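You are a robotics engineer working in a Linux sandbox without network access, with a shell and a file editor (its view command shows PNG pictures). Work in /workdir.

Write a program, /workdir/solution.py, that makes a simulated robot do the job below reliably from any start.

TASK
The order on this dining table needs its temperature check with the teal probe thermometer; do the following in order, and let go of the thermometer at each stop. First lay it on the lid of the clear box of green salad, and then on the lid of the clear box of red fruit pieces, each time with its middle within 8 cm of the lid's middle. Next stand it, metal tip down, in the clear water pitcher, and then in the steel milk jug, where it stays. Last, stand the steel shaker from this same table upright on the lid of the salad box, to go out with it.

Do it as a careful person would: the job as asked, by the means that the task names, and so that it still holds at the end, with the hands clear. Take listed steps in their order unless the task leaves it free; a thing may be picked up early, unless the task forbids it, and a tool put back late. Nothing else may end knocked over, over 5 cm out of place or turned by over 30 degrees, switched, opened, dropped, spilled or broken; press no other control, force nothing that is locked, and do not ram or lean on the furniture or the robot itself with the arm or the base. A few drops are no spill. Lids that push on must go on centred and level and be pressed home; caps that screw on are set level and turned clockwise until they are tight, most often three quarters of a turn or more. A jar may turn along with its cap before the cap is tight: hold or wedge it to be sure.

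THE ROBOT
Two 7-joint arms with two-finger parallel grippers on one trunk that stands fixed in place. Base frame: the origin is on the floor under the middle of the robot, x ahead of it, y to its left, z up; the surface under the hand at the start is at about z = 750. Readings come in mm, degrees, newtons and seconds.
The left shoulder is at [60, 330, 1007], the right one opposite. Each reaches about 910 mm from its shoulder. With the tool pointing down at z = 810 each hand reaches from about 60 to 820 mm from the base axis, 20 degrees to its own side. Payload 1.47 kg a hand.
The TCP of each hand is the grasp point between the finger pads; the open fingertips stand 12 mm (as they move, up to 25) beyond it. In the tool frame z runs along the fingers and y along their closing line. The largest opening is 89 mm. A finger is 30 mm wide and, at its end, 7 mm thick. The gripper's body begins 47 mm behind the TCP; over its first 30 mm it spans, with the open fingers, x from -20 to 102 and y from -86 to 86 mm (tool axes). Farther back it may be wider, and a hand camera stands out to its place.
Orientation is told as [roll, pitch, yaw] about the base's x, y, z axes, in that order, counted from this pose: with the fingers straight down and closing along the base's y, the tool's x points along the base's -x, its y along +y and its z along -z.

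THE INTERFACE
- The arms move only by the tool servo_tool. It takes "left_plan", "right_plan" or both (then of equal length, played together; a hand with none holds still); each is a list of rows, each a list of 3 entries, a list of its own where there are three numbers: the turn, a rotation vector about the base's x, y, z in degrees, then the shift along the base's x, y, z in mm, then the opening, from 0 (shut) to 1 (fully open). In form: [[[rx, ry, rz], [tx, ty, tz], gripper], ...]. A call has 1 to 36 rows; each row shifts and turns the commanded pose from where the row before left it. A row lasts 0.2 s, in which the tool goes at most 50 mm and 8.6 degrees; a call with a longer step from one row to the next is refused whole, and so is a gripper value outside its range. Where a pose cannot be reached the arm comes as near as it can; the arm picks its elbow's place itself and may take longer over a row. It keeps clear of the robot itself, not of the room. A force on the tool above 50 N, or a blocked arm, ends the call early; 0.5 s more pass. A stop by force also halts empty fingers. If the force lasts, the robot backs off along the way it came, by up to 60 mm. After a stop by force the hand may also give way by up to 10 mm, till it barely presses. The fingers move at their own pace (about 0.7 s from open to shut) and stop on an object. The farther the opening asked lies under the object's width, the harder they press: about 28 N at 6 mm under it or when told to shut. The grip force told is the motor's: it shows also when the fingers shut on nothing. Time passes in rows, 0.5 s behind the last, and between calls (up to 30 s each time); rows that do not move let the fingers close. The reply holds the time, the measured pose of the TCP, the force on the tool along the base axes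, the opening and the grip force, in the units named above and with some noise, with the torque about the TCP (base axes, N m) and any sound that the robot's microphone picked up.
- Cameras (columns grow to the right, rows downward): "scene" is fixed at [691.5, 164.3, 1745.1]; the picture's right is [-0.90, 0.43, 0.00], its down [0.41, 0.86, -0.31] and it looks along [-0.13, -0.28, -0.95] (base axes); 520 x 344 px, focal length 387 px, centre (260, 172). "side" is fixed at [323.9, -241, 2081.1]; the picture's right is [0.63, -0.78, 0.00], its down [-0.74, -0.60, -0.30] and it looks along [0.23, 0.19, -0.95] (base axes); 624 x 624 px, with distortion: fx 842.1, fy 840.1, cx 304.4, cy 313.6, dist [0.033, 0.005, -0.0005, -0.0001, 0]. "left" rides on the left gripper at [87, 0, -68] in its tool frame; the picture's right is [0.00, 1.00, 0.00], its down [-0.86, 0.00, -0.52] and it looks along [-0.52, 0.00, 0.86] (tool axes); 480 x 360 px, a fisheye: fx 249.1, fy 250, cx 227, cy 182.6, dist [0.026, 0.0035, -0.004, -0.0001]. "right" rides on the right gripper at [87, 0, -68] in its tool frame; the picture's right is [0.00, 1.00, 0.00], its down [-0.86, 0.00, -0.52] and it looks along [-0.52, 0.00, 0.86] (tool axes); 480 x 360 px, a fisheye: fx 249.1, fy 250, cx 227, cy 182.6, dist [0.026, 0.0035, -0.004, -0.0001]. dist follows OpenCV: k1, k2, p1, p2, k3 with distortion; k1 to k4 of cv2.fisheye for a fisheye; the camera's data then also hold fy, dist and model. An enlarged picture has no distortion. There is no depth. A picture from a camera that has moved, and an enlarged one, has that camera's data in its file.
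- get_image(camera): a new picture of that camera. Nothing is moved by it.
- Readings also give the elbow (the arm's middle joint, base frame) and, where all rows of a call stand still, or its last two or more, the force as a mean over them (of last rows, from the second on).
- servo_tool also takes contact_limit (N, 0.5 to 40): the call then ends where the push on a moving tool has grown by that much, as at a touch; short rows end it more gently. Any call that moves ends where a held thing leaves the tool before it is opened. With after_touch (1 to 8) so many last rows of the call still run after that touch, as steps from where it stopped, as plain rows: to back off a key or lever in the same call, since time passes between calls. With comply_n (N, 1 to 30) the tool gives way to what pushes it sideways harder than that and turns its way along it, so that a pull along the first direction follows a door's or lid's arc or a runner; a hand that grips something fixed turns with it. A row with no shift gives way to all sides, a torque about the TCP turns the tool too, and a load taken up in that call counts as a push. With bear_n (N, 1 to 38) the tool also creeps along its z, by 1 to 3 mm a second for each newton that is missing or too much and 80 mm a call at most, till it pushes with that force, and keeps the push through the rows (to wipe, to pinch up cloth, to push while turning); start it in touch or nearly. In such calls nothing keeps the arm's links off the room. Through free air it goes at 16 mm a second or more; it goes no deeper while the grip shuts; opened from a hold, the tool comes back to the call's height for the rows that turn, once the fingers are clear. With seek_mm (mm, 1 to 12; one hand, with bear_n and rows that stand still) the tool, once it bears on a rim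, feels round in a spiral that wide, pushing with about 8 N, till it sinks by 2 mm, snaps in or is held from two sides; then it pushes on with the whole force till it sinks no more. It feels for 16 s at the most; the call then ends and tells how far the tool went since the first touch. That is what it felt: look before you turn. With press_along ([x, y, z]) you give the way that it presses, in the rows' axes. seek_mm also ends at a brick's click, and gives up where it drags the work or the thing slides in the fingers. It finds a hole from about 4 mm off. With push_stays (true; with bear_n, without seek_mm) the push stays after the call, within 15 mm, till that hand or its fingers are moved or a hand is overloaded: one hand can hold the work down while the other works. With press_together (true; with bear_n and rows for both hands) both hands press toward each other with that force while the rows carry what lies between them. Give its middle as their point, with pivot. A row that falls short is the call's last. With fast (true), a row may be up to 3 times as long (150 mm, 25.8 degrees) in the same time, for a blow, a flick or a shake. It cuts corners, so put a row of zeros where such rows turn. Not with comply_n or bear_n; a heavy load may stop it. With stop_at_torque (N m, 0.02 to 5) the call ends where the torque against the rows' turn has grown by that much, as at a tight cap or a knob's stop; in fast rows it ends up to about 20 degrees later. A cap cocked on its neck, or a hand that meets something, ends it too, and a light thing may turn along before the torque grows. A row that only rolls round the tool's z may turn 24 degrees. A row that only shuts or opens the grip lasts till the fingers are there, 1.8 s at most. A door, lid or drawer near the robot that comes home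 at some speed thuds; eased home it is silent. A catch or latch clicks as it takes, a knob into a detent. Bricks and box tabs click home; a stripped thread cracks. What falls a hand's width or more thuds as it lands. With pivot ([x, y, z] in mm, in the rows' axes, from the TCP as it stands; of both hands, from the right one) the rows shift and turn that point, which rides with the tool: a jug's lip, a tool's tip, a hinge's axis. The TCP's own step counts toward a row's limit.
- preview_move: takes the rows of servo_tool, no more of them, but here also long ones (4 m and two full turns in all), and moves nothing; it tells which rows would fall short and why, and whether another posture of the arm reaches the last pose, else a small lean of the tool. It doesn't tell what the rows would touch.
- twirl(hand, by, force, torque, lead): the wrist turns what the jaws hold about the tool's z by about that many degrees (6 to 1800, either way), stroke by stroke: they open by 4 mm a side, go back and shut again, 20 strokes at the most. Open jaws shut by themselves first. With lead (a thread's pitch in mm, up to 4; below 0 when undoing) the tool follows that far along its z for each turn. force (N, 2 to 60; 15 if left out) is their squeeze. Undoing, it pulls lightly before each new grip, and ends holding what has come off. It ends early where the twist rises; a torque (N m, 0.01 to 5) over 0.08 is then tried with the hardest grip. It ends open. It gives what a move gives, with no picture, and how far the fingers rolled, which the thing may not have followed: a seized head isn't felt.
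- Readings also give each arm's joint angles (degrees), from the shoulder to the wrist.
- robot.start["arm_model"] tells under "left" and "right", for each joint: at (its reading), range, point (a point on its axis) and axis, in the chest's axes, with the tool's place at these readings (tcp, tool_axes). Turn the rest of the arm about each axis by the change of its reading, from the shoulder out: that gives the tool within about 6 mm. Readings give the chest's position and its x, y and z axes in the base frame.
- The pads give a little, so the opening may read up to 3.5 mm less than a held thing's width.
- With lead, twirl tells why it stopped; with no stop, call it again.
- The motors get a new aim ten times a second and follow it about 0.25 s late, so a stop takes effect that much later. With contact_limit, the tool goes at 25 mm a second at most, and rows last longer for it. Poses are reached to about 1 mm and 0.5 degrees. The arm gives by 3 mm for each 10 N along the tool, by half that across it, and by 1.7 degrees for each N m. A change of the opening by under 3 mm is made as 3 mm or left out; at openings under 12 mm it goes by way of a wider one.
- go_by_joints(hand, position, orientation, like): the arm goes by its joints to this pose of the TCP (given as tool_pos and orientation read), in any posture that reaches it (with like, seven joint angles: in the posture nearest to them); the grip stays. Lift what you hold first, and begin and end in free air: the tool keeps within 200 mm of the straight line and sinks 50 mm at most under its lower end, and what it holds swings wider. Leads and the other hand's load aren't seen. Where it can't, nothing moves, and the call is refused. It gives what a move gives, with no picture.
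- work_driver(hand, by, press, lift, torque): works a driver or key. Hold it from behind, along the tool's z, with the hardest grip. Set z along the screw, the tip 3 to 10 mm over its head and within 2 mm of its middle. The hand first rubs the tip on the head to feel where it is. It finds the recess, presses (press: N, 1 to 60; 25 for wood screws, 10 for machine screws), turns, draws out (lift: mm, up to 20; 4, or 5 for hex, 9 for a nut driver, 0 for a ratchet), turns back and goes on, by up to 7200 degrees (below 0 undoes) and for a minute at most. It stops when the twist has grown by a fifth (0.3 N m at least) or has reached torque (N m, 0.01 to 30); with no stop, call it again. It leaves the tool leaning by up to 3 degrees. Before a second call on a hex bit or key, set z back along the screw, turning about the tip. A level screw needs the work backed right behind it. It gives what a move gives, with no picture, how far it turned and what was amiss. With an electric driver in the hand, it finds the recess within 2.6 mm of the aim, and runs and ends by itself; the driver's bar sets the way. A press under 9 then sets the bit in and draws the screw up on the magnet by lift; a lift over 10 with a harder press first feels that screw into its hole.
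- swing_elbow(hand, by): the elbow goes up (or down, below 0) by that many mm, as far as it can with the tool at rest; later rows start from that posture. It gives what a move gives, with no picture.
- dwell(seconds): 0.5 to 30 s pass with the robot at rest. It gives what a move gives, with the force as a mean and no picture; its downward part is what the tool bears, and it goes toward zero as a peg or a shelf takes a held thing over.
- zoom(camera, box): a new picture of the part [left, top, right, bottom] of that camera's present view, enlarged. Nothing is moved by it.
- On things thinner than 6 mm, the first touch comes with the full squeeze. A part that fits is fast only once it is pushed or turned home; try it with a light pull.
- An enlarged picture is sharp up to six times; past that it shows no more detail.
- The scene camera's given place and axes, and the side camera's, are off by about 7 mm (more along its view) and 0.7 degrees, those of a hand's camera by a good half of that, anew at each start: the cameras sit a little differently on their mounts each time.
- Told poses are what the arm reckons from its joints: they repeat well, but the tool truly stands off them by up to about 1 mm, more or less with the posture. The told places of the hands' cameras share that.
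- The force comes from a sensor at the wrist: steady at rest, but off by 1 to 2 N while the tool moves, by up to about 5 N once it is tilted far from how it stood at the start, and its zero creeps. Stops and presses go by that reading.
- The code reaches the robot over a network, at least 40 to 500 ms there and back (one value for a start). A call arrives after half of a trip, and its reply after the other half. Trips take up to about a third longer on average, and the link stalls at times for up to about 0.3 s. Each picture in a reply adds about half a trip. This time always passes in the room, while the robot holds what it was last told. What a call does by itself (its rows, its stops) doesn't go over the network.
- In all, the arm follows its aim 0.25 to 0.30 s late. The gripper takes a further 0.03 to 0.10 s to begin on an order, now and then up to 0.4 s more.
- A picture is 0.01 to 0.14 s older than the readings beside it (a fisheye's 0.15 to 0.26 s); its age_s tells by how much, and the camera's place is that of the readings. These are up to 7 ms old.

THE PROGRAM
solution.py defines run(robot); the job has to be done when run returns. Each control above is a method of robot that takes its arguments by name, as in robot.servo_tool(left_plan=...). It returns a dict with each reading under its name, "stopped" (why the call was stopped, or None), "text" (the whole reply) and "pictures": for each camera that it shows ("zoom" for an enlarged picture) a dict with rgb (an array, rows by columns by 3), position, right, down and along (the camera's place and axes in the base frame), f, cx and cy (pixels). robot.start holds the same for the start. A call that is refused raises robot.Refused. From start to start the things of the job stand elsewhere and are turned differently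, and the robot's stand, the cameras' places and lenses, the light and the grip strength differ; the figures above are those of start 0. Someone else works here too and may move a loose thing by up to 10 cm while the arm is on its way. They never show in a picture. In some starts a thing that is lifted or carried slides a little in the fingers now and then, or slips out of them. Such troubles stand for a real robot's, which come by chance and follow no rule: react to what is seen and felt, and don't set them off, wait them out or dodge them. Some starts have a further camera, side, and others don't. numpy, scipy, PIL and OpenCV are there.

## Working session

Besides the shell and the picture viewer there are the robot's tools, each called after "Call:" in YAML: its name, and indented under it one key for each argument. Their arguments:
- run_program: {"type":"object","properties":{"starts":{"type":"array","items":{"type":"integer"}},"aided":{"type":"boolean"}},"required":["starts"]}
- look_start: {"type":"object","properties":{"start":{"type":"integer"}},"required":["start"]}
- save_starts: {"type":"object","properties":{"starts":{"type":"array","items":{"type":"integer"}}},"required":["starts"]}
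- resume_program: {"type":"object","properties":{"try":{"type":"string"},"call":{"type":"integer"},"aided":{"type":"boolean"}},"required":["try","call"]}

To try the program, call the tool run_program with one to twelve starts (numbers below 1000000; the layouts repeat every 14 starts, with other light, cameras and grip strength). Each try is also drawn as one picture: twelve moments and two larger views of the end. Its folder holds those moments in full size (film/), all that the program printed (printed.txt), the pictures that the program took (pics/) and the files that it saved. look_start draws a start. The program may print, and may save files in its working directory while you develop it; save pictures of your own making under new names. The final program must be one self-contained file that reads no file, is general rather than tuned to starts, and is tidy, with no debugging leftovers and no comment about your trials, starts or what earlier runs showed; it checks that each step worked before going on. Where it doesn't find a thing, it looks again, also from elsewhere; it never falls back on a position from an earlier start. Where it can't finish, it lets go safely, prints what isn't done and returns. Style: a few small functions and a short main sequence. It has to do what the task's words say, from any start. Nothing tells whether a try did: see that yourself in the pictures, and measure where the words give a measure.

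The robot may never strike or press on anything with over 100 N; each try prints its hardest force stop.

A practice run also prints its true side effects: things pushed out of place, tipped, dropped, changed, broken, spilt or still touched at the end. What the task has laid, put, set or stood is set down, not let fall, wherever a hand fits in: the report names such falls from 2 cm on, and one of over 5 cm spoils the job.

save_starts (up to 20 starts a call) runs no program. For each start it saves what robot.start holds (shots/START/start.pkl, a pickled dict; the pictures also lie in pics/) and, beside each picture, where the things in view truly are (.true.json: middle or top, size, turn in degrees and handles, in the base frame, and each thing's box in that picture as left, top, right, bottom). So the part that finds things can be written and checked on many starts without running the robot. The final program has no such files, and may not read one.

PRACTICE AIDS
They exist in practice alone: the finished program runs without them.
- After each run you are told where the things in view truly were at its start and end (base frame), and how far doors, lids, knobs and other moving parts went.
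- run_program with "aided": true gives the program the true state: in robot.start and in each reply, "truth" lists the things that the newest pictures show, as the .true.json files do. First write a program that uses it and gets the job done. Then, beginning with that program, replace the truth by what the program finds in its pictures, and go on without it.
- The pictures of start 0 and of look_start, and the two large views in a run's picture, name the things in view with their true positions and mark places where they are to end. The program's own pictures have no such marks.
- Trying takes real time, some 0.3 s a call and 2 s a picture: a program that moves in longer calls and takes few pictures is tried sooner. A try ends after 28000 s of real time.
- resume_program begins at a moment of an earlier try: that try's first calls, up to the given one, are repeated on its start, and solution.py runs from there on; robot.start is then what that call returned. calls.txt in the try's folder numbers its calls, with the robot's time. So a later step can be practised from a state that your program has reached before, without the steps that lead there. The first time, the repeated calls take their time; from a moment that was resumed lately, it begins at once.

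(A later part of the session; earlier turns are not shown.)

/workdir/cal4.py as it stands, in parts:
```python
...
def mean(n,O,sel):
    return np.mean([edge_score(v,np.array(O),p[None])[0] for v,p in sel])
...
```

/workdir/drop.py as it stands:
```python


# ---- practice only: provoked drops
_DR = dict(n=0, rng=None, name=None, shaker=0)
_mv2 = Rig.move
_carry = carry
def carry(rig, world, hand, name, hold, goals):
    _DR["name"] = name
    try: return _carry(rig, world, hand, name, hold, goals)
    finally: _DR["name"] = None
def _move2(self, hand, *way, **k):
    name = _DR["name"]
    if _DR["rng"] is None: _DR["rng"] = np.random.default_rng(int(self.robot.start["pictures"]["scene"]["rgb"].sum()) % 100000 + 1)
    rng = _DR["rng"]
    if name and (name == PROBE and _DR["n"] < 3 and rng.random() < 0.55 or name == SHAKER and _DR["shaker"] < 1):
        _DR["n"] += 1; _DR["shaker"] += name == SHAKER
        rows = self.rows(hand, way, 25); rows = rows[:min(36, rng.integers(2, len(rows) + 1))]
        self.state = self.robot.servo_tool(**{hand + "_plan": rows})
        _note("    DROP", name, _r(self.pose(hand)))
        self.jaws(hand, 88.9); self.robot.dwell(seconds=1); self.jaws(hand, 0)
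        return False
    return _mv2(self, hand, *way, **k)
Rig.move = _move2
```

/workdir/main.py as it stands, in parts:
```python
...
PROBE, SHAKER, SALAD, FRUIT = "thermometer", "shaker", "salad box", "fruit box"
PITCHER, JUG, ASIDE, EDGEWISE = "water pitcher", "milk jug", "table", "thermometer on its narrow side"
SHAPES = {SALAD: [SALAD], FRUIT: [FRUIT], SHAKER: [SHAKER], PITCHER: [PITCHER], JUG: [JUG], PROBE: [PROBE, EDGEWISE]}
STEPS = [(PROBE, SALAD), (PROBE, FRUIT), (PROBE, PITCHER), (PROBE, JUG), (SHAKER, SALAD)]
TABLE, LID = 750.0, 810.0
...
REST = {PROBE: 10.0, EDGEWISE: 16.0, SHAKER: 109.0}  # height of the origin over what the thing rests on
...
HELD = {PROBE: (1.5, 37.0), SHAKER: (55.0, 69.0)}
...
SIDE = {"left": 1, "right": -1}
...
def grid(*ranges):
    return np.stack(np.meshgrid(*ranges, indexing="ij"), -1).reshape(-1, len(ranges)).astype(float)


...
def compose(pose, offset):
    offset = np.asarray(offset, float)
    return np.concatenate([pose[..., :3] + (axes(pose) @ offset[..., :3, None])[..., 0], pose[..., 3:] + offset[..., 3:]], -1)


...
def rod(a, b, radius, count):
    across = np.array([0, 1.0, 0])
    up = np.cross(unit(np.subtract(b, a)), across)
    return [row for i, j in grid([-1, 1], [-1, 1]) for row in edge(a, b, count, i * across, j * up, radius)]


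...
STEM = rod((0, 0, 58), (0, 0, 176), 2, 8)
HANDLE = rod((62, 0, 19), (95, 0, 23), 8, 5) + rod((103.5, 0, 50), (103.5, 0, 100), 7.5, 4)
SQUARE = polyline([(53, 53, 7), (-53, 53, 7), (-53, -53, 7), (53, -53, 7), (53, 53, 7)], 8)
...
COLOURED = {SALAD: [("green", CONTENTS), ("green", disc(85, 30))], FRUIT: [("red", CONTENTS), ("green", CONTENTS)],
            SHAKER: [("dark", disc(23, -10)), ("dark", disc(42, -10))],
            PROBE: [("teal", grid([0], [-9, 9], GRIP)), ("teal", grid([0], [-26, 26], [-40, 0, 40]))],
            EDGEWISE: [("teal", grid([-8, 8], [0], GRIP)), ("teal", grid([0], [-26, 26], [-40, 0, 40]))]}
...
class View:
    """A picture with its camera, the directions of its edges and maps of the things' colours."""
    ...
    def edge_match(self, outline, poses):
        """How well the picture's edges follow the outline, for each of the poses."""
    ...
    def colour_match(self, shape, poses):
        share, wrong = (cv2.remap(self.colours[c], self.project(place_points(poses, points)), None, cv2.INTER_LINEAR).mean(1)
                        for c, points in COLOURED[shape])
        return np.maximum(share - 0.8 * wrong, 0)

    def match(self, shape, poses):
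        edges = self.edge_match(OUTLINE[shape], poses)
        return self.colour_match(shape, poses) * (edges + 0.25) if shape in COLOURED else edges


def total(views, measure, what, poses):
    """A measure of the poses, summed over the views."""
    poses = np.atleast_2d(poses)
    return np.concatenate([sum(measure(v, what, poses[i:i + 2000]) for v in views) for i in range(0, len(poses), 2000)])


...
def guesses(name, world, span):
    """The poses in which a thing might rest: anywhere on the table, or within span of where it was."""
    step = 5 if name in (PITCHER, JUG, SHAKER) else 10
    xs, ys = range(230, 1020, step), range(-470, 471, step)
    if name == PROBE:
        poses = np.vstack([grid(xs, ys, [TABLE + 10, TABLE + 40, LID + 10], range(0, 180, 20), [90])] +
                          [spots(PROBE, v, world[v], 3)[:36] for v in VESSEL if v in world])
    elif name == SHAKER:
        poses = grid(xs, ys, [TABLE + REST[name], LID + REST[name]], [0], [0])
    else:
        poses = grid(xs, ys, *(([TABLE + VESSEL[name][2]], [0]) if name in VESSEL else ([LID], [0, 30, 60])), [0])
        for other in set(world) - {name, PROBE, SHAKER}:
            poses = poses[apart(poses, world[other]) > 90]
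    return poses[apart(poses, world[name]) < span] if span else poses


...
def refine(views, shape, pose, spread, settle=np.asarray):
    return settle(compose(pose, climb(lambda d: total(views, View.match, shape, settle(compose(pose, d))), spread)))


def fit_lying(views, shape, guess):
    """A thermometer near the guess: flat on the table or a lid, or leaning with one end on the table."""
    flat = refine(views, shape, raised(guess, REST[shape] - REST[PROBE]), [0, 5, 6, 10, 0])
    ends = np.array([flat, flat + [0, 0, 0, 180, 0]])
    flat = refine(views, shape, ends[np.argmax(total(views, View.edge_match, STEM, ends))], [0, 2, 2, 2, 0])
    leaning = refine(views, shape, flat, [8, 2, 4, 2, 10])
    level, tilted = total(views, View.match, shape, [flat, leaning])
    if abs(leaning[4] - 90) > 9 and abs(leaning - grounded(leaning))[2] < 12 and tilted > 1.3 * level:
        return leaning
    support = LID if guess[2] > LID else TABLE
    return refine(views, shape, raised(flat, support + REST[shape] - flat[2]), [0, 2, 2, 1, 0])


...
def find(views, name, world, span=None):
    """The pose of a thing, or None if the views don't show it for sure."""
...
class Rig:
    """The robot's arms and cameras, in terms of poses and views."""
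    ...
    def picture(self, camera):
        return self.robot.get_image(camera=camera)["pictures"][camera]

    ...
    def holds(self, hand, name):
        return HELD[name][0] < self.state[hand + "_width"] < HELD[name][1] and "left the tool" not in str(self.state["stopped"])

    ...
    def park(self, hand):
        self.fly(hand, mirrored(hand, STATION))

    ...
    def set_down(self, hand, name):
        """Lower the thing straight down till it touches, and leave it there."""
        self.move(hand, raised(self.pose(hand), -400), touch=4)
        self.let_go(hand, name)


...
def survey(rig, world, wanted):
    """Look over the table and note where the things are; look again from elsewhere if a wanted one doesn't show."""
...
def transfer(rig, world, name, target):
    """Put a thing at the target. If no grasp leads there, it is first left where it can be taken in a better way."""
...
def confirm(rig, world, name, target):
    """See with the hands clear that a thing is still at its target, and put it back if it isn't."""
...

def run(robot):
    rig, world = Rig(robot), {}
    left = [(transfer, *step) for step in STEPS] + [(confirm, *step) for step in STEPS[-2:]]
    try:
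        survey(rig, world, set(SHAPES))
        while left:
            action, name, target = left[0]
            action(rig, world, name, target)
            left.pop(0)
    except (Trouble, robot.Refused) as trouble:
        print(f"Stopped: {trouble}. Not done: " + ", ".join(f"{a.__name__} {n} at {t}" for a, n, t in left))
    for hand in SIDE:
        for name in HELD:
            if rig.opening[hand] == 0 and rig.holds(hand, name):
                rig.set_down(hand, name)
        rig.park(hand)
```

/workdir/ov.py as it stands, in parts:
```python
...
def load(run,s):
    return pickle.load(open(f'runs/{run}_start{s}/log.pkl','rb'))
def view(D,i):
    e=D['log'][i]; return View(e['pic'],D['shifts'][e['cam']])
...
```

View /workdir/v/ov.png

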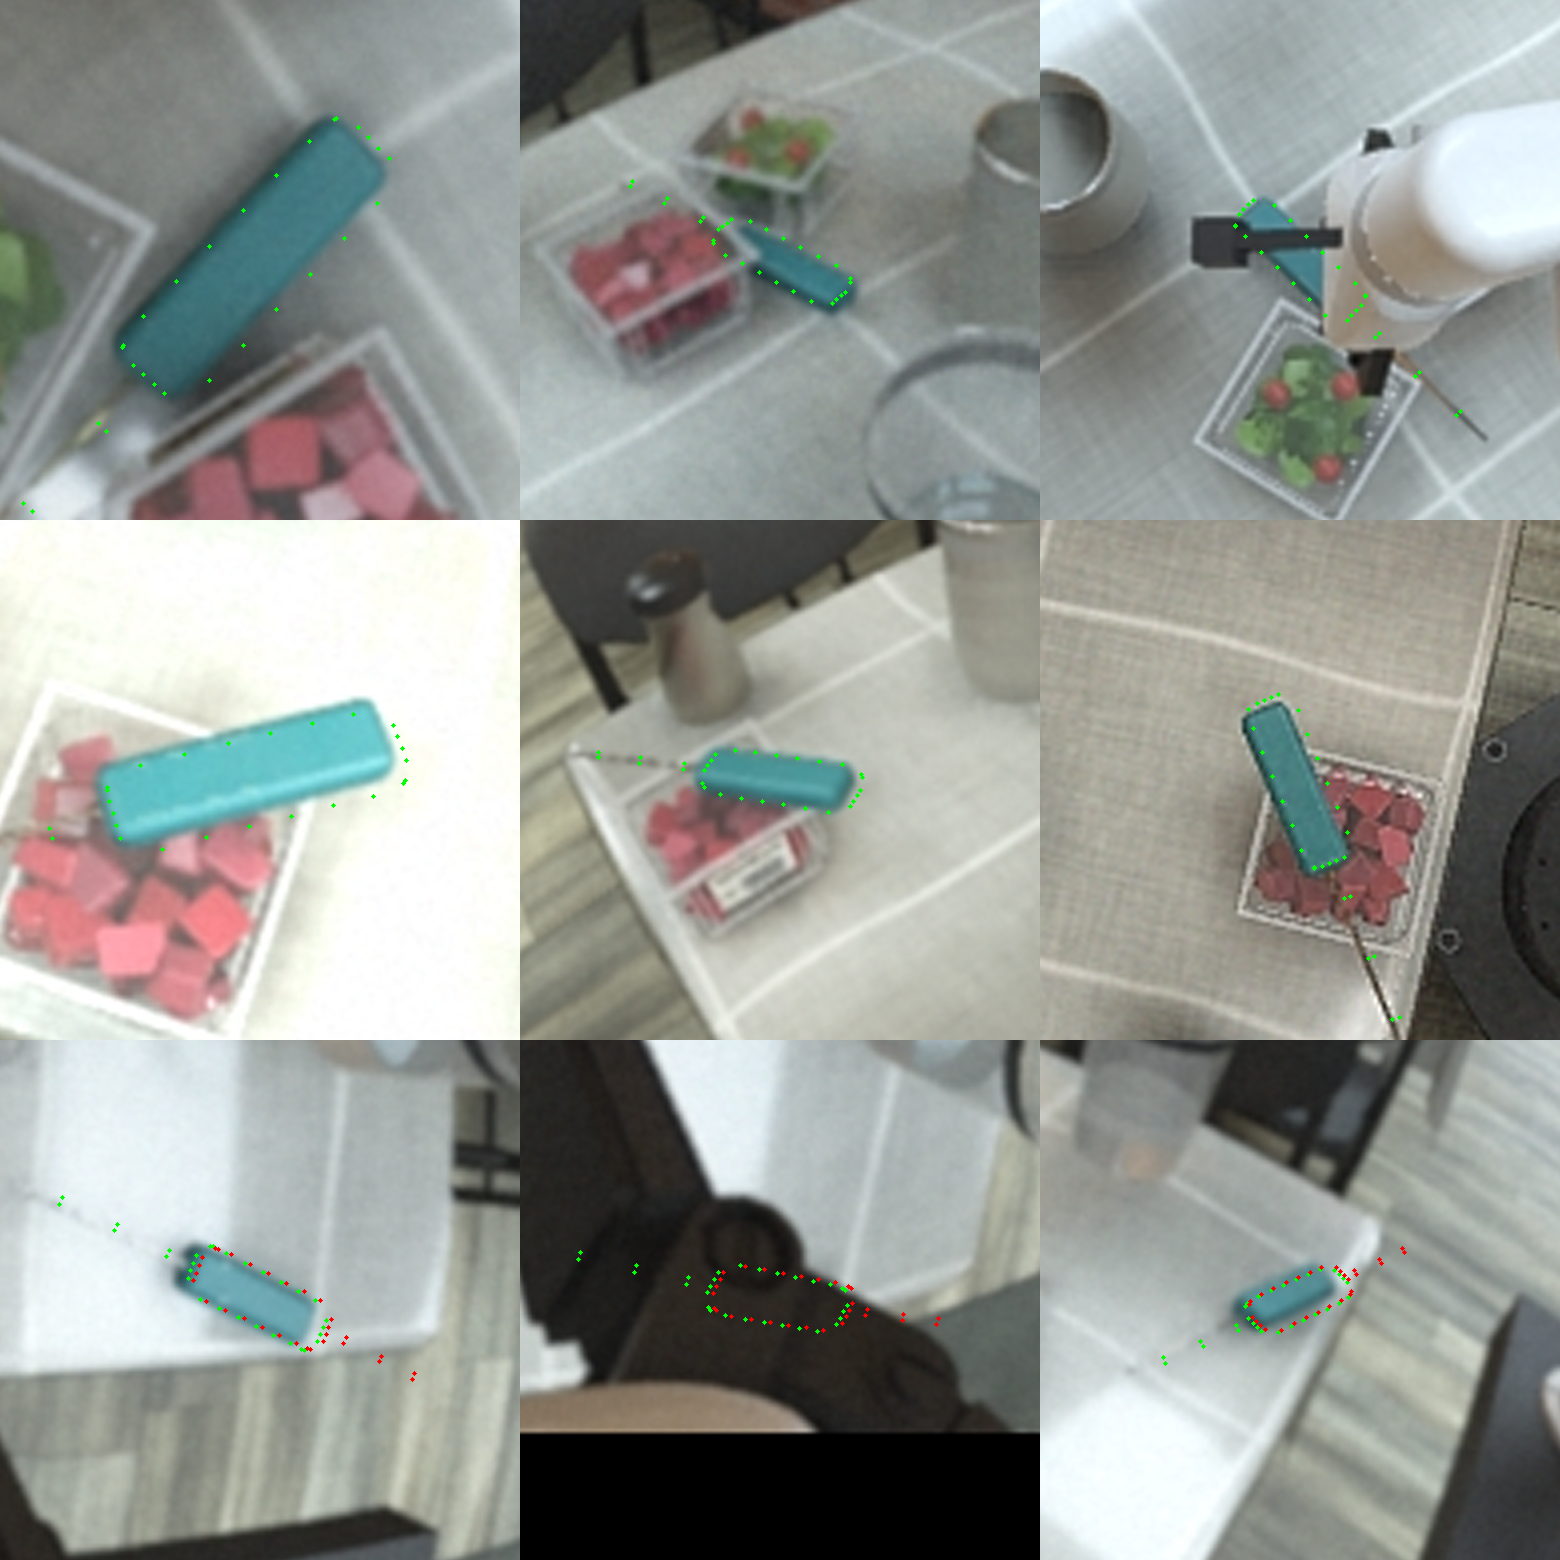

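```bash
cd /workdir; cat > end1.py <<'EOF'
import sys,glob
from ov import *
runs=[d for p in ('005','008','010','011','012') for d in sorted(glob.glob(f'runs/{p}_start*'))][int(sys.argv[1])::2]
OFF=np.arange(-16,16.1,1.0)
res=[]
for d in runs:
    D=pickle.load(open(d+'/log.pkl','rb')); seen=set()
    for c in D['calls']:
        if c['f']!='find' or c['name']!=PROBE or c['ids'][0] in seen: continue
        seen.add(c['ids'][0])
        e=D['log'][c['ids'][-1]]
        if not any(t['name']=='probe thermometer' and 'centre' in t for j in c['ids'] for t in D['log'][j]['truth'] or []): continue
        T=e['true'][PROBE]
        if abs(T[4]-90)>3: continue
        V=[view(D,j) for j in c['ids']]
        shape=EDGEWISE if round(T[2]) in (765,766,767,825,826,827) else PROBE
        both=[]
        for flip in (0,180):
            P=refine(V,shape,T+[0,0,0,flip,0],[0,3,3,3,0]); both.append(P)
        res.append(dict(d=d,ids=c['ids'],T=T,shape=shape,both=both))
pickle.dump(res,open(f'end{sys.argv[1]}.pkl','wb')); print(len(res))
EOF
(python3 end1.py 0 & python3 end1.py 1; wait)
```

```text
Traceback (most recent call last):
  File "/workdir/end1.py", line 8, in <module>
    for c in D['calls']:
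             ~^^^^^^^^^
TypeError: list indices must be integers or slices, not str
Traceback (most recent call last):
  File "/workdir/end1.py", line 8, in <module>
    for c in D['calls']:
             ~^^^^^^^^^
TypeError: list indices must be integers or slices, not str
```

```bash
cd /workdir; sed -i "s/('005','008'/('008','009'/" end1.py; (python3 end1.py 0 & python3 end1.py 1; wait)
```

```text
Traceback (most recent call last):
  File "/workdir/end1.py", line 8, in <module>
    for c in D['calls']:
             ~^^^^^^^^^
TypeError: list indices must be integers or slices, not str
Traceback (most recent call last):
  File "/workdir/end1.py", line 8, in <module>
    for c in D['calls']:
             ~^^^^^^^^^
TypeError: list indices must be integers or slices, not str
```

```bash
cd /workdir; sed -i "s/('008','009'/('009'/" end1.py; (python3 end1.py 0 & python3 end1.py 1; wait)
```

```text
201
221
```

```bash
cd /workdir; cat > end2.py <<'EOF'
from ov import *
import sys
R=pickle.load(open(f'end{sys.argv[1]}.pkl','rb'))
Z=np.linspace(62,176,16); OFF=np.arange(-14,14.1,1.0)
Dc={}
for r in R:
    if r['d'] not in Dc: Dc.clear(); Dc[r['d']]=pickle.load(open(r['d']+'/log.pkl','rb'))
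    D=Dc[r['d']]; V=[view(D,j) for j in r['ids']]
    P=r['both'][0]; F=[]
    for flip in (0,180):
        p=P+[0,0,0,flip,0]; Fv=[]
        for v in V:
            poses=compose(p,np.outer(OFF,[0,1,0,0,0]))
            E=np.array([v.edge_match(rod((0,0,z-1),(0,0,z+1),2,1),poses) for z in Z])
            Fv.append(E)
        F.append(Fv)
    r['E']=np.array(F); r['dist']=np.array([np.linalg.norm(v.eye-P[:3])/v.picture['f'] for v in V])
    r['body']=np.array([v.match(r['shape'],P[None])[0] for v in V])
    r['old']=[[total(V,View.edge_match,STEM,q+[0,0,0,f,0])[0] for f in fl] for q,fl in ((r['both'][0],(0,180)),(r['both'][1],(180,0)))]
    r['oldv']=np.array([[[v.edge_match(STEM,(q+[0,0,0,f,0])[None])[0] for v in V] for f in fl] for q,fl in ((r['both'][0],(0,180)),(r['both'][1],(180,0)))])
pickle.dump(R,open(f'endf{sys.argv[1]}.pkl','wb'))
EOF
(python3 end2.py 0 & python3 end2.py 1; wait)
cat > end3.py <<'EOF'
import pickle,numpy as np
R=[r for k in '01' for r in pickle.load(open(f'endf{k}.pkl','rb'))]
def rep(name,f):
    m=np.array([f(r) for r in R]); rel=(m[:,0]-m[:,1]); rel=rel/np.median(rel); o=np.argsort(rel)
    print(f'{name:28s} wrong',(rel<=0).sum(),'<.15',(rel<.15).sum(),'<.3',(rel<.3).sum(),[(R[i]['d'][5:],R[i]['ids'][0],round(float(rel[i]),2)) for i in o[:4]])
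if __name__=='__main__':
    rep('old from true',lambda r:r['old'][0]); rep('old from flip',lambda r:r['old'][1])
    rep('each own',lambda r:[r['old'][0][0],r['old'][1][1]])
    for k in (0,1):
      rep('body-weighted %d'%k,lambda r:(r['oldv'][k]*(r['body']>0.15)).sum(1))
      rep('body-weighted* %d'%k,lambda r:(r['oldv'][k]*(r['body'])).sum(1))
      rep('dist-weighted %d'%k,lambda r:(r['oldv'][k]/r['dist']).sum(1))
      rep('both-weighted %d'%k,lambda r:(r['oldv'][k]*r['body']/r['dist']).sum(1))
    for n in (4,8,12,16):
      for w in (0,0.5,1):
        for o in (7,10):
          def f(r):
            E=r['E'][:,:,:n].mean(2); c=E[...,13:16].max(-1)-w*(E[...,14-o]+E[...,14+o])/2
            return (c*np.minimum(r['body'],0.6)/r['dist']**0.5).sum(1)
          rep(f'n{n} w{w} o{o}',f)
EOF
python3 end3.py
```

```text
old from true                wrong 4 <.15 4 <.3 12 [('012_start46', 0, -0.28), ('012_start51', 11, -0.09), ('012_start42', 93, -0.08), ('012_start42', 96, -0.06)]
old from flip                wrong 8 <.15 11 <.3 19 [('012_start46', 0, -0.28), ('012_start51', 11, -0.19), ('010_start27', 33, -0.18), ('011_start21', 24, -0.14)]
each own                     wrong 4 <.15 6 <.3 12 [('012_start46', 0, -0.27), ('012_start51', 11, -0.17), ('012_start42', 93, -0.07), ('012_start42', 96, -0.05)]
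body-weighted 0              wrong 4 <.15 4 <.3 8 [('012_start46', 0, -0.12), ('012_start51', 11, -0.09), ('012_start42', 93, -0.08), ('012_start42', 96, -0.06)]
body-weighted* 0             wrong 2 <.15 4 <.3 13 [('012_start42', 93, -0.05), ('012_start42', 96, -0.02), ('012_start46', 0, 0.05), ('012_start51', 11, 0.13)]
dist-weighted 0              wrong 3 <.15 4 <.3 7 [('012_start46', 0, -0.06), ('012_start42', 93, -0.04), ('012_start42', 96, -0.04), ('012_start51', 11, 0.07)]
both-weighted 0              wrong 2 <.15 7 <.3 19 [('012_start42', 93, -0.03), ('012_start42', 96, -0.02), ('012_start46', 0, 0.03), ('012_start49', 35, 0.12)]
body-weighted 1              wrong 7 <.15 9 <.3 16 [('012_start51', 11, -0.2), ('010_start27', 33, -0.19), ('012_start51', 17, -0.13), ('012_start46', 0, -0.12)]
body-weighted* 1             wrong 4 <.15 9 <.3 22 [('010_start27', 33, -0.26), ('012_start42', 93, -0.06), ('012_start42', 96, -0.02), ('011_start21', 24, -0.01)]
dist-weighted 1              wrong 5 <.15 8 <.3 13 [('010_start27', 33, -0.12), ('011_start21', 24, -0.11), ('012_start46', 0, -0.06), ('012_start42', 93, -0.05)]
both-weighted 1              wrong 5 <.15 11 <.3 26 [('010_start27', 33, -0.15), ('011_start21', 24, -0.05), ('012_start42', 93, -0.03), ('012_start42', 96, -0.02)]
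n4 w0 o7                     wrong 2 <.15 8 <.3 16 [('012_start42', 93, -0.05), ('012_start47', 36, -0.0), ('012_start42', 96, 0.01), ('012_start46', 0, 0.02)]
n4 w0 o10                    wrong 2 <.15 8 <.3 16 [('012_start42', 93, -0.05), ('012_start47', 36, -0.0), ('012_start42', 96, 0.01), ('012_start46', 0, 0.02)]
n4 w0.5 o7                   wrong 0 <.15 3 <.3 13 [('012_start46', 0, 0.02), ('012_start49', 32, 0.1), ('012_start46', 56, 0.14), ('012_start42', 93, 0.16)]
n4 w0.5 o10                  wrong 1 <.15 6 <.3 14 [('012_start46', 0, -0.01), ('012_start49', 7, 0.01), ('012_start49', 32, 0.1), ('012_start46', 56, 0.11)]
n4 w1 o7                     wrong 0 <.15 6 <.3 19 [('012_start46', 0, 0.02), ('010_start30', 0, 0.06), ('010_start22', 0, 0.07), ('011_start22', 0, 0.11)]
n4 w1 o10                    wrong 2 <.15 7 <.3 17 [('012_start46', 0, -0.03), ('012_start49', 7, -0.0), ('012_start46', 56, 0.11), ('012_start41', 28, 0.11)]
n8 w0 o7                     wrong 3 <.15 4 <.3 7 [('012_start46', 0, -0.19), ('012_start42', 93, -0.17), ('012_start42', 96, -0.16), ('010_start29', 11, 0.15)]
n8 w0 o10                    wrong 3 <.15 4 <.3 7 [('012_start46', 0, -0.19), ('012_start42', 93, -0.17), ('012_start42', 96, -0.16), ('010_start29', 11, 0.15)]
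n8 w0.5 o7                   wrong 3 <.15 4 <.3 8 [('012_start46', 0, -0.1), ('012_start42', 93, -0.08), ('012_start42', 96, -0.07), ('012_start49', 32, 0.15)]
n8 w0.5 o10                  wrong 3 <.15 3 <.3 8 [('012_start46', 0, -0.14), ('012_start42', 93, -0.05), ('012_start42', 96, -0.04), ('012_start49', 32, 0.18)]
n8 w1 o7                     wrong 0 <.15 5 <.3 16 [('012_start46', 0, 0.02), ('012_start42', 93, 0.03), ('012_start49', 32, 0.05), ('012_start42', 96, 0.05)]
n8 w1 o10                    wrong 1 <.15 6 <.3 11 [('012_start46', 0, -0.08), ('012_start51', 11, 0.08), ('012_start42', 93, 0.08), ('012_start42', 96, 0.09)]
n12 w0 o7                    wrong 3 <.15 4 <.3 7 [('012_start42', 93, -0.2), ('012_start42', 96, -0.19), ('012_start46', 0, -0.08), ('012_start51', 11, 0.04)]
n12 w0 o10                   wrong 3 <.15 4 <.3 7 [('012_start42', 93, -0.2), ('012_start42', 96, -0.19), ('012_start46', 0, -0.08), ('012_start51', 11, 0.04)]
n12 w0.5 o7                  wrong 2 <.15 4 <.3 9 [('012_start42', 93, -0.17), ('012_start42', 96, -0.16), ('012_start46', 0, 0.0), ('012_start51', 11, 0.13)]
n12 w0.5 o10                 wrong 3 <.15 4 <.3 7 [('012_start42', 93, -0.13), ('012_start42', 96, -0.11), ('012_start46', 0, -0.02), ('012_start51', 11, 0.08)]
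n12 w1 o7                    wrong 2 <.15 6 <.3 14 [('012_start42', 93, -0.13), ('012_start42', 96, -0.12), ('012_start42', 10, 0.08), ('012_start44', 11, 0.1)]
n12 w1 o10                   wrong 2 <.15 5 <.3 12 [('012_start42', 93, -0.04), ('012_start42', 96, -0.02), ('012_start46', 0, 0.05), ('012_start44', 11, 0.11)]
n16 w0 o7                    wrong 3 <.15 4 <.3 4 [('012_start51', 11, -0.08), ('012_start42', 93, -0.05), ('012_start42', 96, -0.02), ('012_start46', 0, 0.02)]
n16 w0 o10                   wrong 3 <.15 4 <.3 4 [('012_start51', 11, -0.08), ('012_start42', 93, -0.05), ('012_start42', 96, -0.02), ('012_start46', 0, 0.02)]
n16 w0.5 o7                  wrong 2 <.15 4 <.3 7 [('012_start42', 93, -0.04), ('012_start42', 96, -0.02), ('012_start51', 11, 0.07), ('012_start46', 0, 0.07)]
n16 w0.5 o10                 wrong 2 <.15 4 <.3 4 [('012_start51', 11, -0.01), ('012_start42', 93, -0.0), ('012_start42', 96, 0.03), ('012_start46', 0, 0.06)]
n16 w1 o7                    wrong 2 <.15 4 <.3 14 [('012_start42', 93, -0.03), ('012_start42', 96, -0.01), ('012_start41', 55, 0.11), ('012_start46', 0, 0.14)]
n16 w1 o10                   wrong 0 <.15 4 <.3 10 [('012_start42', 93, 0.05), ('012_start51', 11, 0.08), ('012_start42', 96, 0.08), ('012_start46', 0, 0.11)]
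```

```bash
cd /workdir; cat > end4.py <<'EOF'
from end3 import *
Z=np.linspace(62,176,16)
for dec in (25,50,1000):
  for w in (0.5,0.75,1):
    for o in (7,9):
      for mode in (0,1,2):
        def f(r):
            W=np.exp(-(Z-62)/dec); W/=W.sum()
            E=np.einsum('fvzo,z->fvo',r['E'],W); c=(E[...,13:16].max(-1) if mode!=1 else E[...,14])-w*(E[...,14-o]+E[...,14+o])/2
            return (c*(np.minimum(r['body'],0.6) if mode<2 else r['body']>0.15)).sum(1)
        rep(f'dec{dec} w{w} o{o} m{mode}',f)
EOF
python3 end4.py | cut -c1-190
```

```text
dec25 w0.5 o7 m0             wrong 1 <.15 6 <.3 13 [('012_start46', 0, -0.05), ('012_start49', 7, 0.09), ('012_start42', 93, 0.09), ('012_start47', 36, 0.13)]
dec25 w0.5 o7 m1             wrong 1 <.15 7 <.3 17 [('012_start46', 0, -0.06), ('012_start49', 32, 0.07), ('012_start47', 30, 0.1), ('012_start42', 93, 0.12)]
dec25 w0.5 o7 m2             wrong 2 <.15 8 <.3 16 [('012_start46', 0, -0.22), ('012_start46', 56, -0.08), ('012_start47', 27, 0.03), ('012_start47', 30, 0.03)]
dec25 w0.5 o9 m0             wrong 2 <.15 7 <.3 14 [('012_start46', 0, -0.11), ('012_start49', 7, -0.09), ('012_start47', 36, 0.06), ('012_start42', 93, 0.11)]
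dec25 w0.5 o9 m1             wrong 2 <.15 9 <.3 22 [('012_start46', 0, -0.13), ('012_start49', 7, -0.06), ('012_start47', 36, 0.06), ('012_start49', 32, 0.08)]
dec25 w0.5 o9 m2             wrong 5 <.15 9 <.3 18 [('012_start46', 0, -0.3), ('012_start46', 56, -0.13), ('012_start49', 7, -0.08), ('012_start47', 27, -0.01)]
dec25 w0.75 o7 m0            wrong 1 <.15 1 <.3 9 [('012_start46', 0, -0.02), ('012_start46', 56, 0.15), ('012_start49', 32, 0.16), ('012_start49', 7, 0.2)]
dec25 w0.75 o7 m1            wrong 1 <.15 2 <.3 19 [('012_start46', 0, -0.03), ('012_start49', 32, 0.06), ('012_start47', 30, 0.16), ('012_start46', 56, 0.19)]
dec25 w0.75 o7 m2            wrong 2 <.15 5 <.3 16 [('012_start46', 0, -0.19), ('012_start46', 56, -0.08), ('012_start49', 32, 0.05), ('012_start47', 30, 0.08)]
dec25 w0.75 o9 m0            wrong 2 <.15 4 <.3 14 [('012_start46', 0, -0.12), ('012_start49', 7, -0.09), ('012_start46', 56, 0.12), ('012_start47', 36, 0.12)]
dec25 w0.75 o9 m1            wrong 2 <.15 7 <.3 28 [('012_start46', 0, -0.13), ('012_start49', 7, -0.06), ('012_start49', 32, 0.08), ('011_start21', 7, 0.13)]
dec25 w0.75 o9 m2            wrong 3 <.15 7 <.3 20 [('012_start46', 0, -0.31), ('012_start46', 56, -0.15), ('012_start49', 7, -0.09), ('012_start47', 27, 0.02)]
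dec25 w1 o7 m0               wrong 0 <.15 1 <.3 13 [('012_start46', 0, 0.02), ('012_start49', 32, 0.16), ('012_start46', 56, 0.17), ('012_start44', 11, 0.19)]
dec25 w1 o7 m1               wrong 0 <.15 6 <.3 26 [('012_start46', 0, 0.01), ('012_start49', 32, 0.05), ('012_start44', 72, 0.09), ('012_start44', 69, 0.1)]
dec25 w1 o7 m2               wrong 2 <.15 7 <.3 14 [('012_start46', 0, -0.15), ('012_start46', 56, -0.06), ('012_start49', 32, 0.05), ('012_start49', 35, 0.12)]
dec25 w1 o9 m0               wrong 2 <.15 4 <.3 17 [('012_start46', 0, -0.12), ('012_start49', 7, -0.1), ('012_start46', 56, 0.12), ('012_start51', 11, 0.12)]
dec25 w1 o9 m1               wrong 2 <.15 10 <.3 31 [('012_start46', 0, -0.13), ('012_start49', 7, -0.06), ('012_start44', 72, 0.03), ('012_start49', 32, 0.07)]
dec25 w1 o9 m2               wrong 3 <.15 8 <.3 29 [('012_start46', 0, -0.32), ('012_start46', 56, -0.17), ('012_start49', 7, -0.09), ('012_start47', 27, 0.05)]
dec50 w0.5 o7 m0             wrong 2 <.15 3 <.3 6 [('012_start46', 0, -0.03), ('012_start42', 93, -0.02), ('012_start42', 96, 0.01), ('012_start51', 11, 0.21)]
dec50 w0.5 o7 m1             wrong 2 <.15 3 <.3 8 [('012_start46', 0, -0.03), ('012_start42', 93, -0.02), ('012_start42', 96, 0.0), ('012_start49', 32, 0.2)]
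dec50 w0.5 o7 m2             wrong 2 <.15 3 <.3 10 [('012_start46', 0, -0.19), ('012_start42', 93, -0.0), ('012_start42', 96, 0.03), ('012_start46', 56, 0.16)]
dec50 w0.5 o9 m0             wrong 1 <.15 3 <.3 7 [('012_start46', 0, -0.07), ('012_start42', 93, 0.02), ('012_start42', 96, 0.04), ('012_start51', 11, 0.16)]
dec50 w0.5 o9 m1             wrong 1 <.15 3 <.3 10 [('012_start46', 0, -0.07), ('012_start42', 93, 0.02), ('012_start42', 96, 0.04), ('012_start51', 11, 0.19)]
dec50 w0.5 o9 m2             wrong 1 <.15 5 <.3 11 [('012_start46', 0, -0.24), ('012_start42', 93, 0.03), ('012_start42', 96, 0.06), ('012_start46', 56, 0.12)]
dec50 w0.75 o7 m0            wrong 0 <.15 3 <.3 6 [('012_start46', 0, 0.03), ('012_start42', 93, 0.06), ('012_start42', 96, 0.09), ('012_start51', 11, 0.22)]
dec50 w0.75 o7 m1            wrong 0 <.15 4 <.3 6 [('012_start46', 0, 0.02), ('012_start42', 93, 0.06), ('012_start42', 96, 0.08), ('012_start49', 32, 0.15)]
dec50 w0.75 o7 m2            wrong 1 <.15 4 <.3 12 [('012_start46', 0, -0.13), ('012_start42', 93, 0.07), ('012_start42', 96, 0.1), ('012_start49', 32, 0.13)]
dec50 w0.75 o9 m0            wrong 1 <.15 4 <.3 8 [('012_start46', 0, -0.04), ('012_start42', 93, 0.11), ('012_start51', 11, 0.14), ('012_start42', 96, 0.14)]
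dec50 w0.75 o9 m1            wrong 1 <.15 3 <.3 10 [('012_start46', 0, -0.05), ('012_start42', 93, 0.11), ('012_start42', 96, 0.13), ('012_start51', 11, 0.17)]
dec50 w0.75 o9 m2            wrong 1 <.15 5 <.3 12 [('012_start46', 0, -0.22), ('012_start46', 56, 0.09), ('012_start51', 11, 0.1), ('012_start42', 93, 0.11)]
dec50 w1 o7 m0               wrong 0 <.15 1 <.3 9 [('012_start46', 0, 0.09), ('012_start42', 93, 0.16), ('012_start44', 11, 0.18), ('012_start49', 32, 0.18)]
dec50 w1 o7 m1               wrong 0 <.15 3 <.3 13 [('012_start46', 0, 0.09), ('012_start49', 32, 0.09), ('012_start41', 55, 0.11), ('012_start42', 93, 0.16)]
dec50 w1 o7 m2               wrong 1 <.15 5 <.3 12 [('012_start46', 0, -0.06), ('012_start49', 32, 0.06), ('012_start46', 56, 0.14), ('012_start49', 35, 0.14)]
dec50 w1 o9 m0               wrong 1 <.15 3 <.3 9 [('012_start46', 0, -0.01), ('012_start51', 11, 0.11), ('012_start49', 7, 0.15), ('012_start44', 11, 0.18)]
dec50 w1 o9 m1               wrong 1 <.15 3 <.3 11 [('012_start46', 0, -0.02), ('012_start49', 32, 0.14), ('012_start51', 11, 0.14), ('012_start49', 7, 0.18)]
dec50 w1 o9 m2               wrong 1 <.15 5 <.3 13 [('012_start46', 0, -0.2), ('012_start46', 56, 0.06), ('012_start51', 11, 0.06), ('012_start49', 32, 0.13)]
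dec1000 w0.5 o7 m0           wrong 2 <.15 4 <.3 4 [('012_start42', 93, -0.06), ('012_start42', 96, -0.03), ('012_start51', 11, 0.01), ('012_start46', 0, 0.07)]
dec1000 w0.5 o7 m1           wrong 2 <.15 4 <.3 4 [('012_start42', 93, -0.06), ('012_start42', 96, -0.04), ('012_start51', 11, 0.07), ('012_start46', 0, 0.08)]
dec1000 w0.5 o7 m2           wrong 4 <.15 4 <.3 4 [('012_start42', 93, -0.05), ('012_start46', 0, -0.05), ('012_start51', 11, -0.03), ('012_start42', 96, -0.02)]
dec1000 w0.5 o9 m0           wrong 2 <.15 4 <.3 4 [('012_start51', 11, -0.05), ('012_start42', 93, -0.01), ('012_start42', 96, 0.02), ('012_start46', 0, 0.06)]
dec1000 w0.5 o9 m1           wrong 1 <.15 4 <.3 4 [('012_start42', 93, -0.01), ('012_start51', 11, 0.0), ('012_start42', 96, 0.01), ('012_start46', 0, 0.06)]
dec1000 w0.5 o9 m2           wrong 3 <.15 4 <.3 4 [('012_start51', 11, -0.09), ('012_start46', 0, -0.08), ('012_start42', 93, -0.01), ('012_start42', 96, 0.02)]
dec1000 w0.75 o7 m0          wrong 2 <.15 4 <.3 5 [('012_start42', 93, -0.04), ('012_start42', 96, -0.02), ('012_start46', 0, 0.12), ('012_start51', 11, 0.13)]
dec1000 w0.75 o7 m1          wrong 2 <.15 3 <.3 5 [('012_start42', 93, -0.04), ('012_start42', 96, -0.02), ('012_start46', 0, 0.13), ('012_start51', 11, 0.19)]
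dec1000 w0.75 o7 m2          wrong 2 <.15 4 <.3 8 [('012_start42', 93, -0.04), ('012_start42', 96, -0.01), ('012_start46', 0, 0.0), ('012_start51', 11, 0.09)]
dec1000 w0.75 o9 m0          wrong 0 <.15 4 <.3 4 [('012_start51', 11, 0.02), ('012_start42', 93, 0.03), ('012_start42', 96, 0.06), ('012_start46', 0, 0.09)]
dec1000 w0.75 o9 m1          wrong 0 <.15 4 <.3 4 [('012_start42', 93, 0.04), ('012_start42', 96, 0.06), ('012_start51', 11, 0.08), ('012_start46', 0, 0.1)]
dec1000 w0.75 o9 m2          wrong 2 <.15 4 <.3 5 [('012_start46', 0, -0.05), ('012_start51', 11, -0.02), ('012_start42', 93, 0.02), ('012_start42', 96, 0.06)]
dec1000 w1 o7 m0             wrong 1 <.15 2 <.3 10 [('012_start42', 93, -0.02), ('012_start42', 96, 0.0), ('012_start41', 55, 0.17), ('012_start46', 0, 0.18)]
dec1000 w1 o7 m1             wrong 1 <.15 3 <.3 11 [('012_start42', 93, -0.02), ('012_start42', 96, 0.0), ('012_start41', 55, 0.1), ('012_start46', 0, 0.19)]
dec1000 w1 o7 m2             wrong 2 <.15 3 <.3 12 [('012_start42', 93, -0.04), ('012_start42', 96, -0.0), ('012_start46', 0, 0.07), ('012_start41', 55, 0.17)]
dec1000 w1 o9 m0             wrong 0 <.15 4 <.3 7 [('012_start42', 93, 0.08), ('012_start51', 11, 0.1), ('012_start42', 96, 0.11), ('012_start46', 0, 0.13)]
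dec1000 w1 o9 m1             wrong 0 <.15 3 <.3 8 [('012_start42', 93, 0.09), ('012_start42', 96, 0.11), ('012_start46', 0, 0.14), ('012_start51', 11, 0.16)]
dec1000 w1 o9 m2             wrong 1 <.15 4 <.3 10 [('012_start46', 0, -0.01), ('012_start42', 93, 0.05), ('012_start51', 11, 0.06), ('012_start42', 96, 0.09)]
```

```bash
cd /workdir; python3 - <<'E'
s=open('main.py').read()
def rep(a,b):
    global s
    assert s.count(a)==1,a
    s=s.replace(a,b)
rep('''HANDLE = rod(''','''NECK = rod((0, 0, 60), (0, 0, 100), 2, 6)
HANDLE = rod(''')
rep('''        return self.colour_match(shape, poses) * (edges + 0.25) if shape in COLOURED else edges
''','''        return self.colour_match(shape, poses) * (edges + 0.25) if shape in COLOURED else edges

    def stem_match(self, shape, poses):
        """How well the thermometer's stem shows as a line with no edges beside it, as far as its grip is in view."""
        left, stem, right = (self.edge_match(STEM + NECK, compose(poses, [0, y, 0, 0, 0])) for y in (-7, 0, 7))
        return (stem - (left + right) / 2) * np.minimum(self.match(shape, poses), 0.6)
''')
rep('''    ends = np.array([flat, flat + [0, 0, 0, 180, 0]])
    flat = refine(views, shape, ends[np.argmax(total(views, View.edge_match, STEM, ends))], [0, 2, 2, 2, 0])
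''','''    ends = flat + grid([0], [0], [0], [-1, 0, 1, 179, 180, 181], [0])
    flat = refine(views, shape, ends[np.argmax(total(views, View.stem_match, shape, ends))], [0, 2, 2, 2, 0])
''')
open('main.py','w').write(s)
E
cat > end5.py <<'EOF'
from ov import *
import sys
R=pickle.load(open(f'endf{sys.argv[1]}.pkl','rb'))
Dc={}
for r in R:
    if r['d'] not in Dc: Dc.clear(); Dc[r['d']]=pickle.load(open(r['d']+'/log.pkl','rb'))
    D=Dc[r['d']]; V=[view(D,j) for j in r['ids']]
    r['new']=[]
    for k,P in enumerate(r['both']):
        sc=total(V,View.stem_match,r['shape'],P+grid([0],[0],[0],[-1,0,1,179,180,181],[0])).reshape(2,3).max(1)
        r['new'].append(sc[::-1] if k else sc)
pickle.dump(R,open(f'endf{sys.argv[1]}.pkl','wb'))
EOF
(python3 end5.py 0 & python3 end5.py 1; wait); python3 -c "
from end3 import *
rep('true',lambda r:r['new'][0]);rep('flip',lambda r:r['new'][1])"
```

```text
true                         wrong 0 <.15 5 <.3 10 [('012_start46', 0, 0.07), ('012_start41', 55, 0.08), ('012_start42', 93, 0.11), ('012_start49', 32, 0.13)]
flip                         wrong 1 <.15 6 <.3 14 [('011_start21', 24, -0.08), ('012_start41', 55, 0.08), ('012_start46', 0, 0.09), ('012_start49', 32, 0.1)]
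```

```bash
cd /workdir; python3 -c "
from end3 import *
rep('own',lambda r:[r['new'][0][0],r['new'][1][1]])
for r in R:
    if r['d'].endswith('011_start21') and r['ids'][0]==24 or r['d'].endswith('010_start27') and r['ids'][0]==33: print(r['T'].round(1),[b.round(1) for b in r['both']],r['new'],r['body'])"
```

```text
own                          wrong 0 <.15 5 <.3 10 [('012_start46', 0, 0.08), ('012_start41', 55, 0.09), ('012_start42', 93, 0.11), ('012_start49', 32, 0.13)]
[452.   11.5 820.   90.   90. ] [array([452.3,  12.3, 820. ,  90.1,  90. ]), array([454.3,  12.5, 820. , 267.3,  90. ])] [array([0.76318169, 0.33257964]), array([0.34812972, 0.23140387])] [0.64313966 1.58350016 1.04692818]
[678.7 105.6 820.  159.9  90. ] [array([679.7, 106.9, 820. , 159.3,  90. ]), array([678.9, 105.2, 820. , 341.9,  90. ])] [array([0.65050452, 0.0161115 ]), array([-0.03860868,  0.00954261])] [1.50402616 0.55919529 0.        ]
```

```bash
cd /workdir; python3 - <<'E'
s=open('main.py').read()
def rep(a,b):
    global s
    assert s.count(a)==1,a
    s=s.replace(a,b)
rep('''    ends = flat + grid([0], [0], [0], [-1, 0, 1, 179, 180, 181], [0])
    flat = refine(views, shape, ends[np.argmax(total(views, View.stem_match, shape, ends))], [0, 2, 2, 2, 0])
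''','''    ends = [refine(views, shape, flat + [0, 0, 0, turn, 0], [0, 3, 3, 3, 0]) for turn in (0, 180)]
    flat = ends[np.argmax(total(views, View.stem_match, shape, ends))]
''')
open('main.py','w').write(s)
E
cat > end6.py <<'EOF'
from ov import *
import sys,time
R=pickle.load(open(f'endf{sys.argv[1]}.pkl','rb'))
Dc={}
for r in R:
    if r['d'] not in Dc: Dc.clear(); Dc[r['d']]=pickle.load(open(r['d']+'/log.pkl','rb'))
    D=Dc[r['d']]; V=[view(D,j) for j in r['ids']]
    r['own']=total(V,View.stem_match,r['shape'],r['both'])
pickle.dump(R,open(f'endf{sys.argv[1]}.pkl','wb'))
EOF
(python3 end6.py 0 & python3 end6.py 1; wait); python3 -c "
from end3 import *
rep('own',lambda r:r['own'])"; tail -3 e0.txt; python3 - <<'E'
import time
from ov import *
D=load('012','51'); c=[c for c in D['calls'] if c['f']=='find' and c['name']==PROBE][2]
V=[view(D,j) for j in c['ids']]; t=time.process_time(); print(find(V,PROBE,c['world'],c['span'] or None),time.process_time()-t)
E
```

```text
own                          wrong 0 <.15 5 <.3 12 [('012_start49', 32, 0.07), ('012_start41', 55, 0.07), ('012_start42', 93, 0.09), ('012_start42', 96, 0.11)]
011_start33 0 0 1.8 1.0 0.0 0.6 0.0 1.8 1.0 0.0 0.6 0.0 760 90
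011_start33 7 0 1.2 1.6 0.0 0.0 0.0 1.2 1.6 0.0 0.0 0.0 760 90
011_start33 14 0 0.8 0.4 0.0 -0.6 0.0 0.8 0.4 0.0 -0.6 0.0 820 90
[550.42047571  51.4376141  760.         213.8513188   90.        ] 3.225963541
```

```bash
cd /workdir; python3 - <<'E'
s=open('main.py').read()
def rep(a,b):
    global s
    assert s.count(a)==1,a
    s=s.replace(a,b)
rep('''        poses = grid(xs, ys, [TABLE + REST[name], LID + REST[name]], [0], [0])
''','''        on_lid = grid(range(-45, 46, step), range(-45, 46, step), [REST[name]], [0], [0])
        poses = np.vstack([grid(xs, ys, [TABLE + REST[name]], [0], [0])] +
                          [world[box] * [1, 1, 1, 0, 0] + on_lid for box in (SALAD, FRUIT) if box in world])
''')
i=s.index('def run(robot):')
s=s[:i]+'''def clear_hands(rig):
    for hand in SIDE:
        for name in HELD:
            if rig.opening[hand] == 0 and rig.holds(hand, name):
                rig.set_down(hand, name)
        rig.park(hand)


def run(robot):
    rig, world = Rig(robot), {}
    left = STEPS
    try:
        survey(rig, world, set(SHAPES))
        for done, (name, target) in enumerate(STEPS):
            left = STEPS[done:]
            transfer(rig, world, name, target)
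        for name, target in STEPS[-2:]:
            left = [(name, target)]
            confirm(rig, world, name, target)
    except (Trouble, robot.Refused) as trouble:
        print(f"Stopped: {trouble}. Not done: " + ", ".join(f"{name} to the {target}" for name, target in left))
    finally:
        clear_hands(rig)
'''
open('main.py','w').write(s)
s=open('drop.py').read()
s=s.replace(' or name == SHAKER and _DR["shaker"] < 1','').replace('_DR["n"] < 3 and rng.random() < 0.55','_DR["n"] < 4 and rng.random() < 0.55')
open('drop.py','w').write(s)
E
cat main.py dbg.py drop.py > solution.py; python3 -c "import solution"; rm -f notes.txt; cat odd.sh
```

```text
#!/bin/bash
for d in runs/$1_start*; do echo == $d; grep -E "DROP|BAD|SLID|MOVED|short|False|None t|refused|no reach|carry None|find (therm|shaker).*None|-> table" $d/notes.txt | cut -c1-175; grep "true slide" $d/notes.txt | tr -d '[],' | awk '{for(i=3;i<=7;i++) if($i>6||$i<-6){print; break}}'; cat $d/printed.txt | cut -c1-200; done
```

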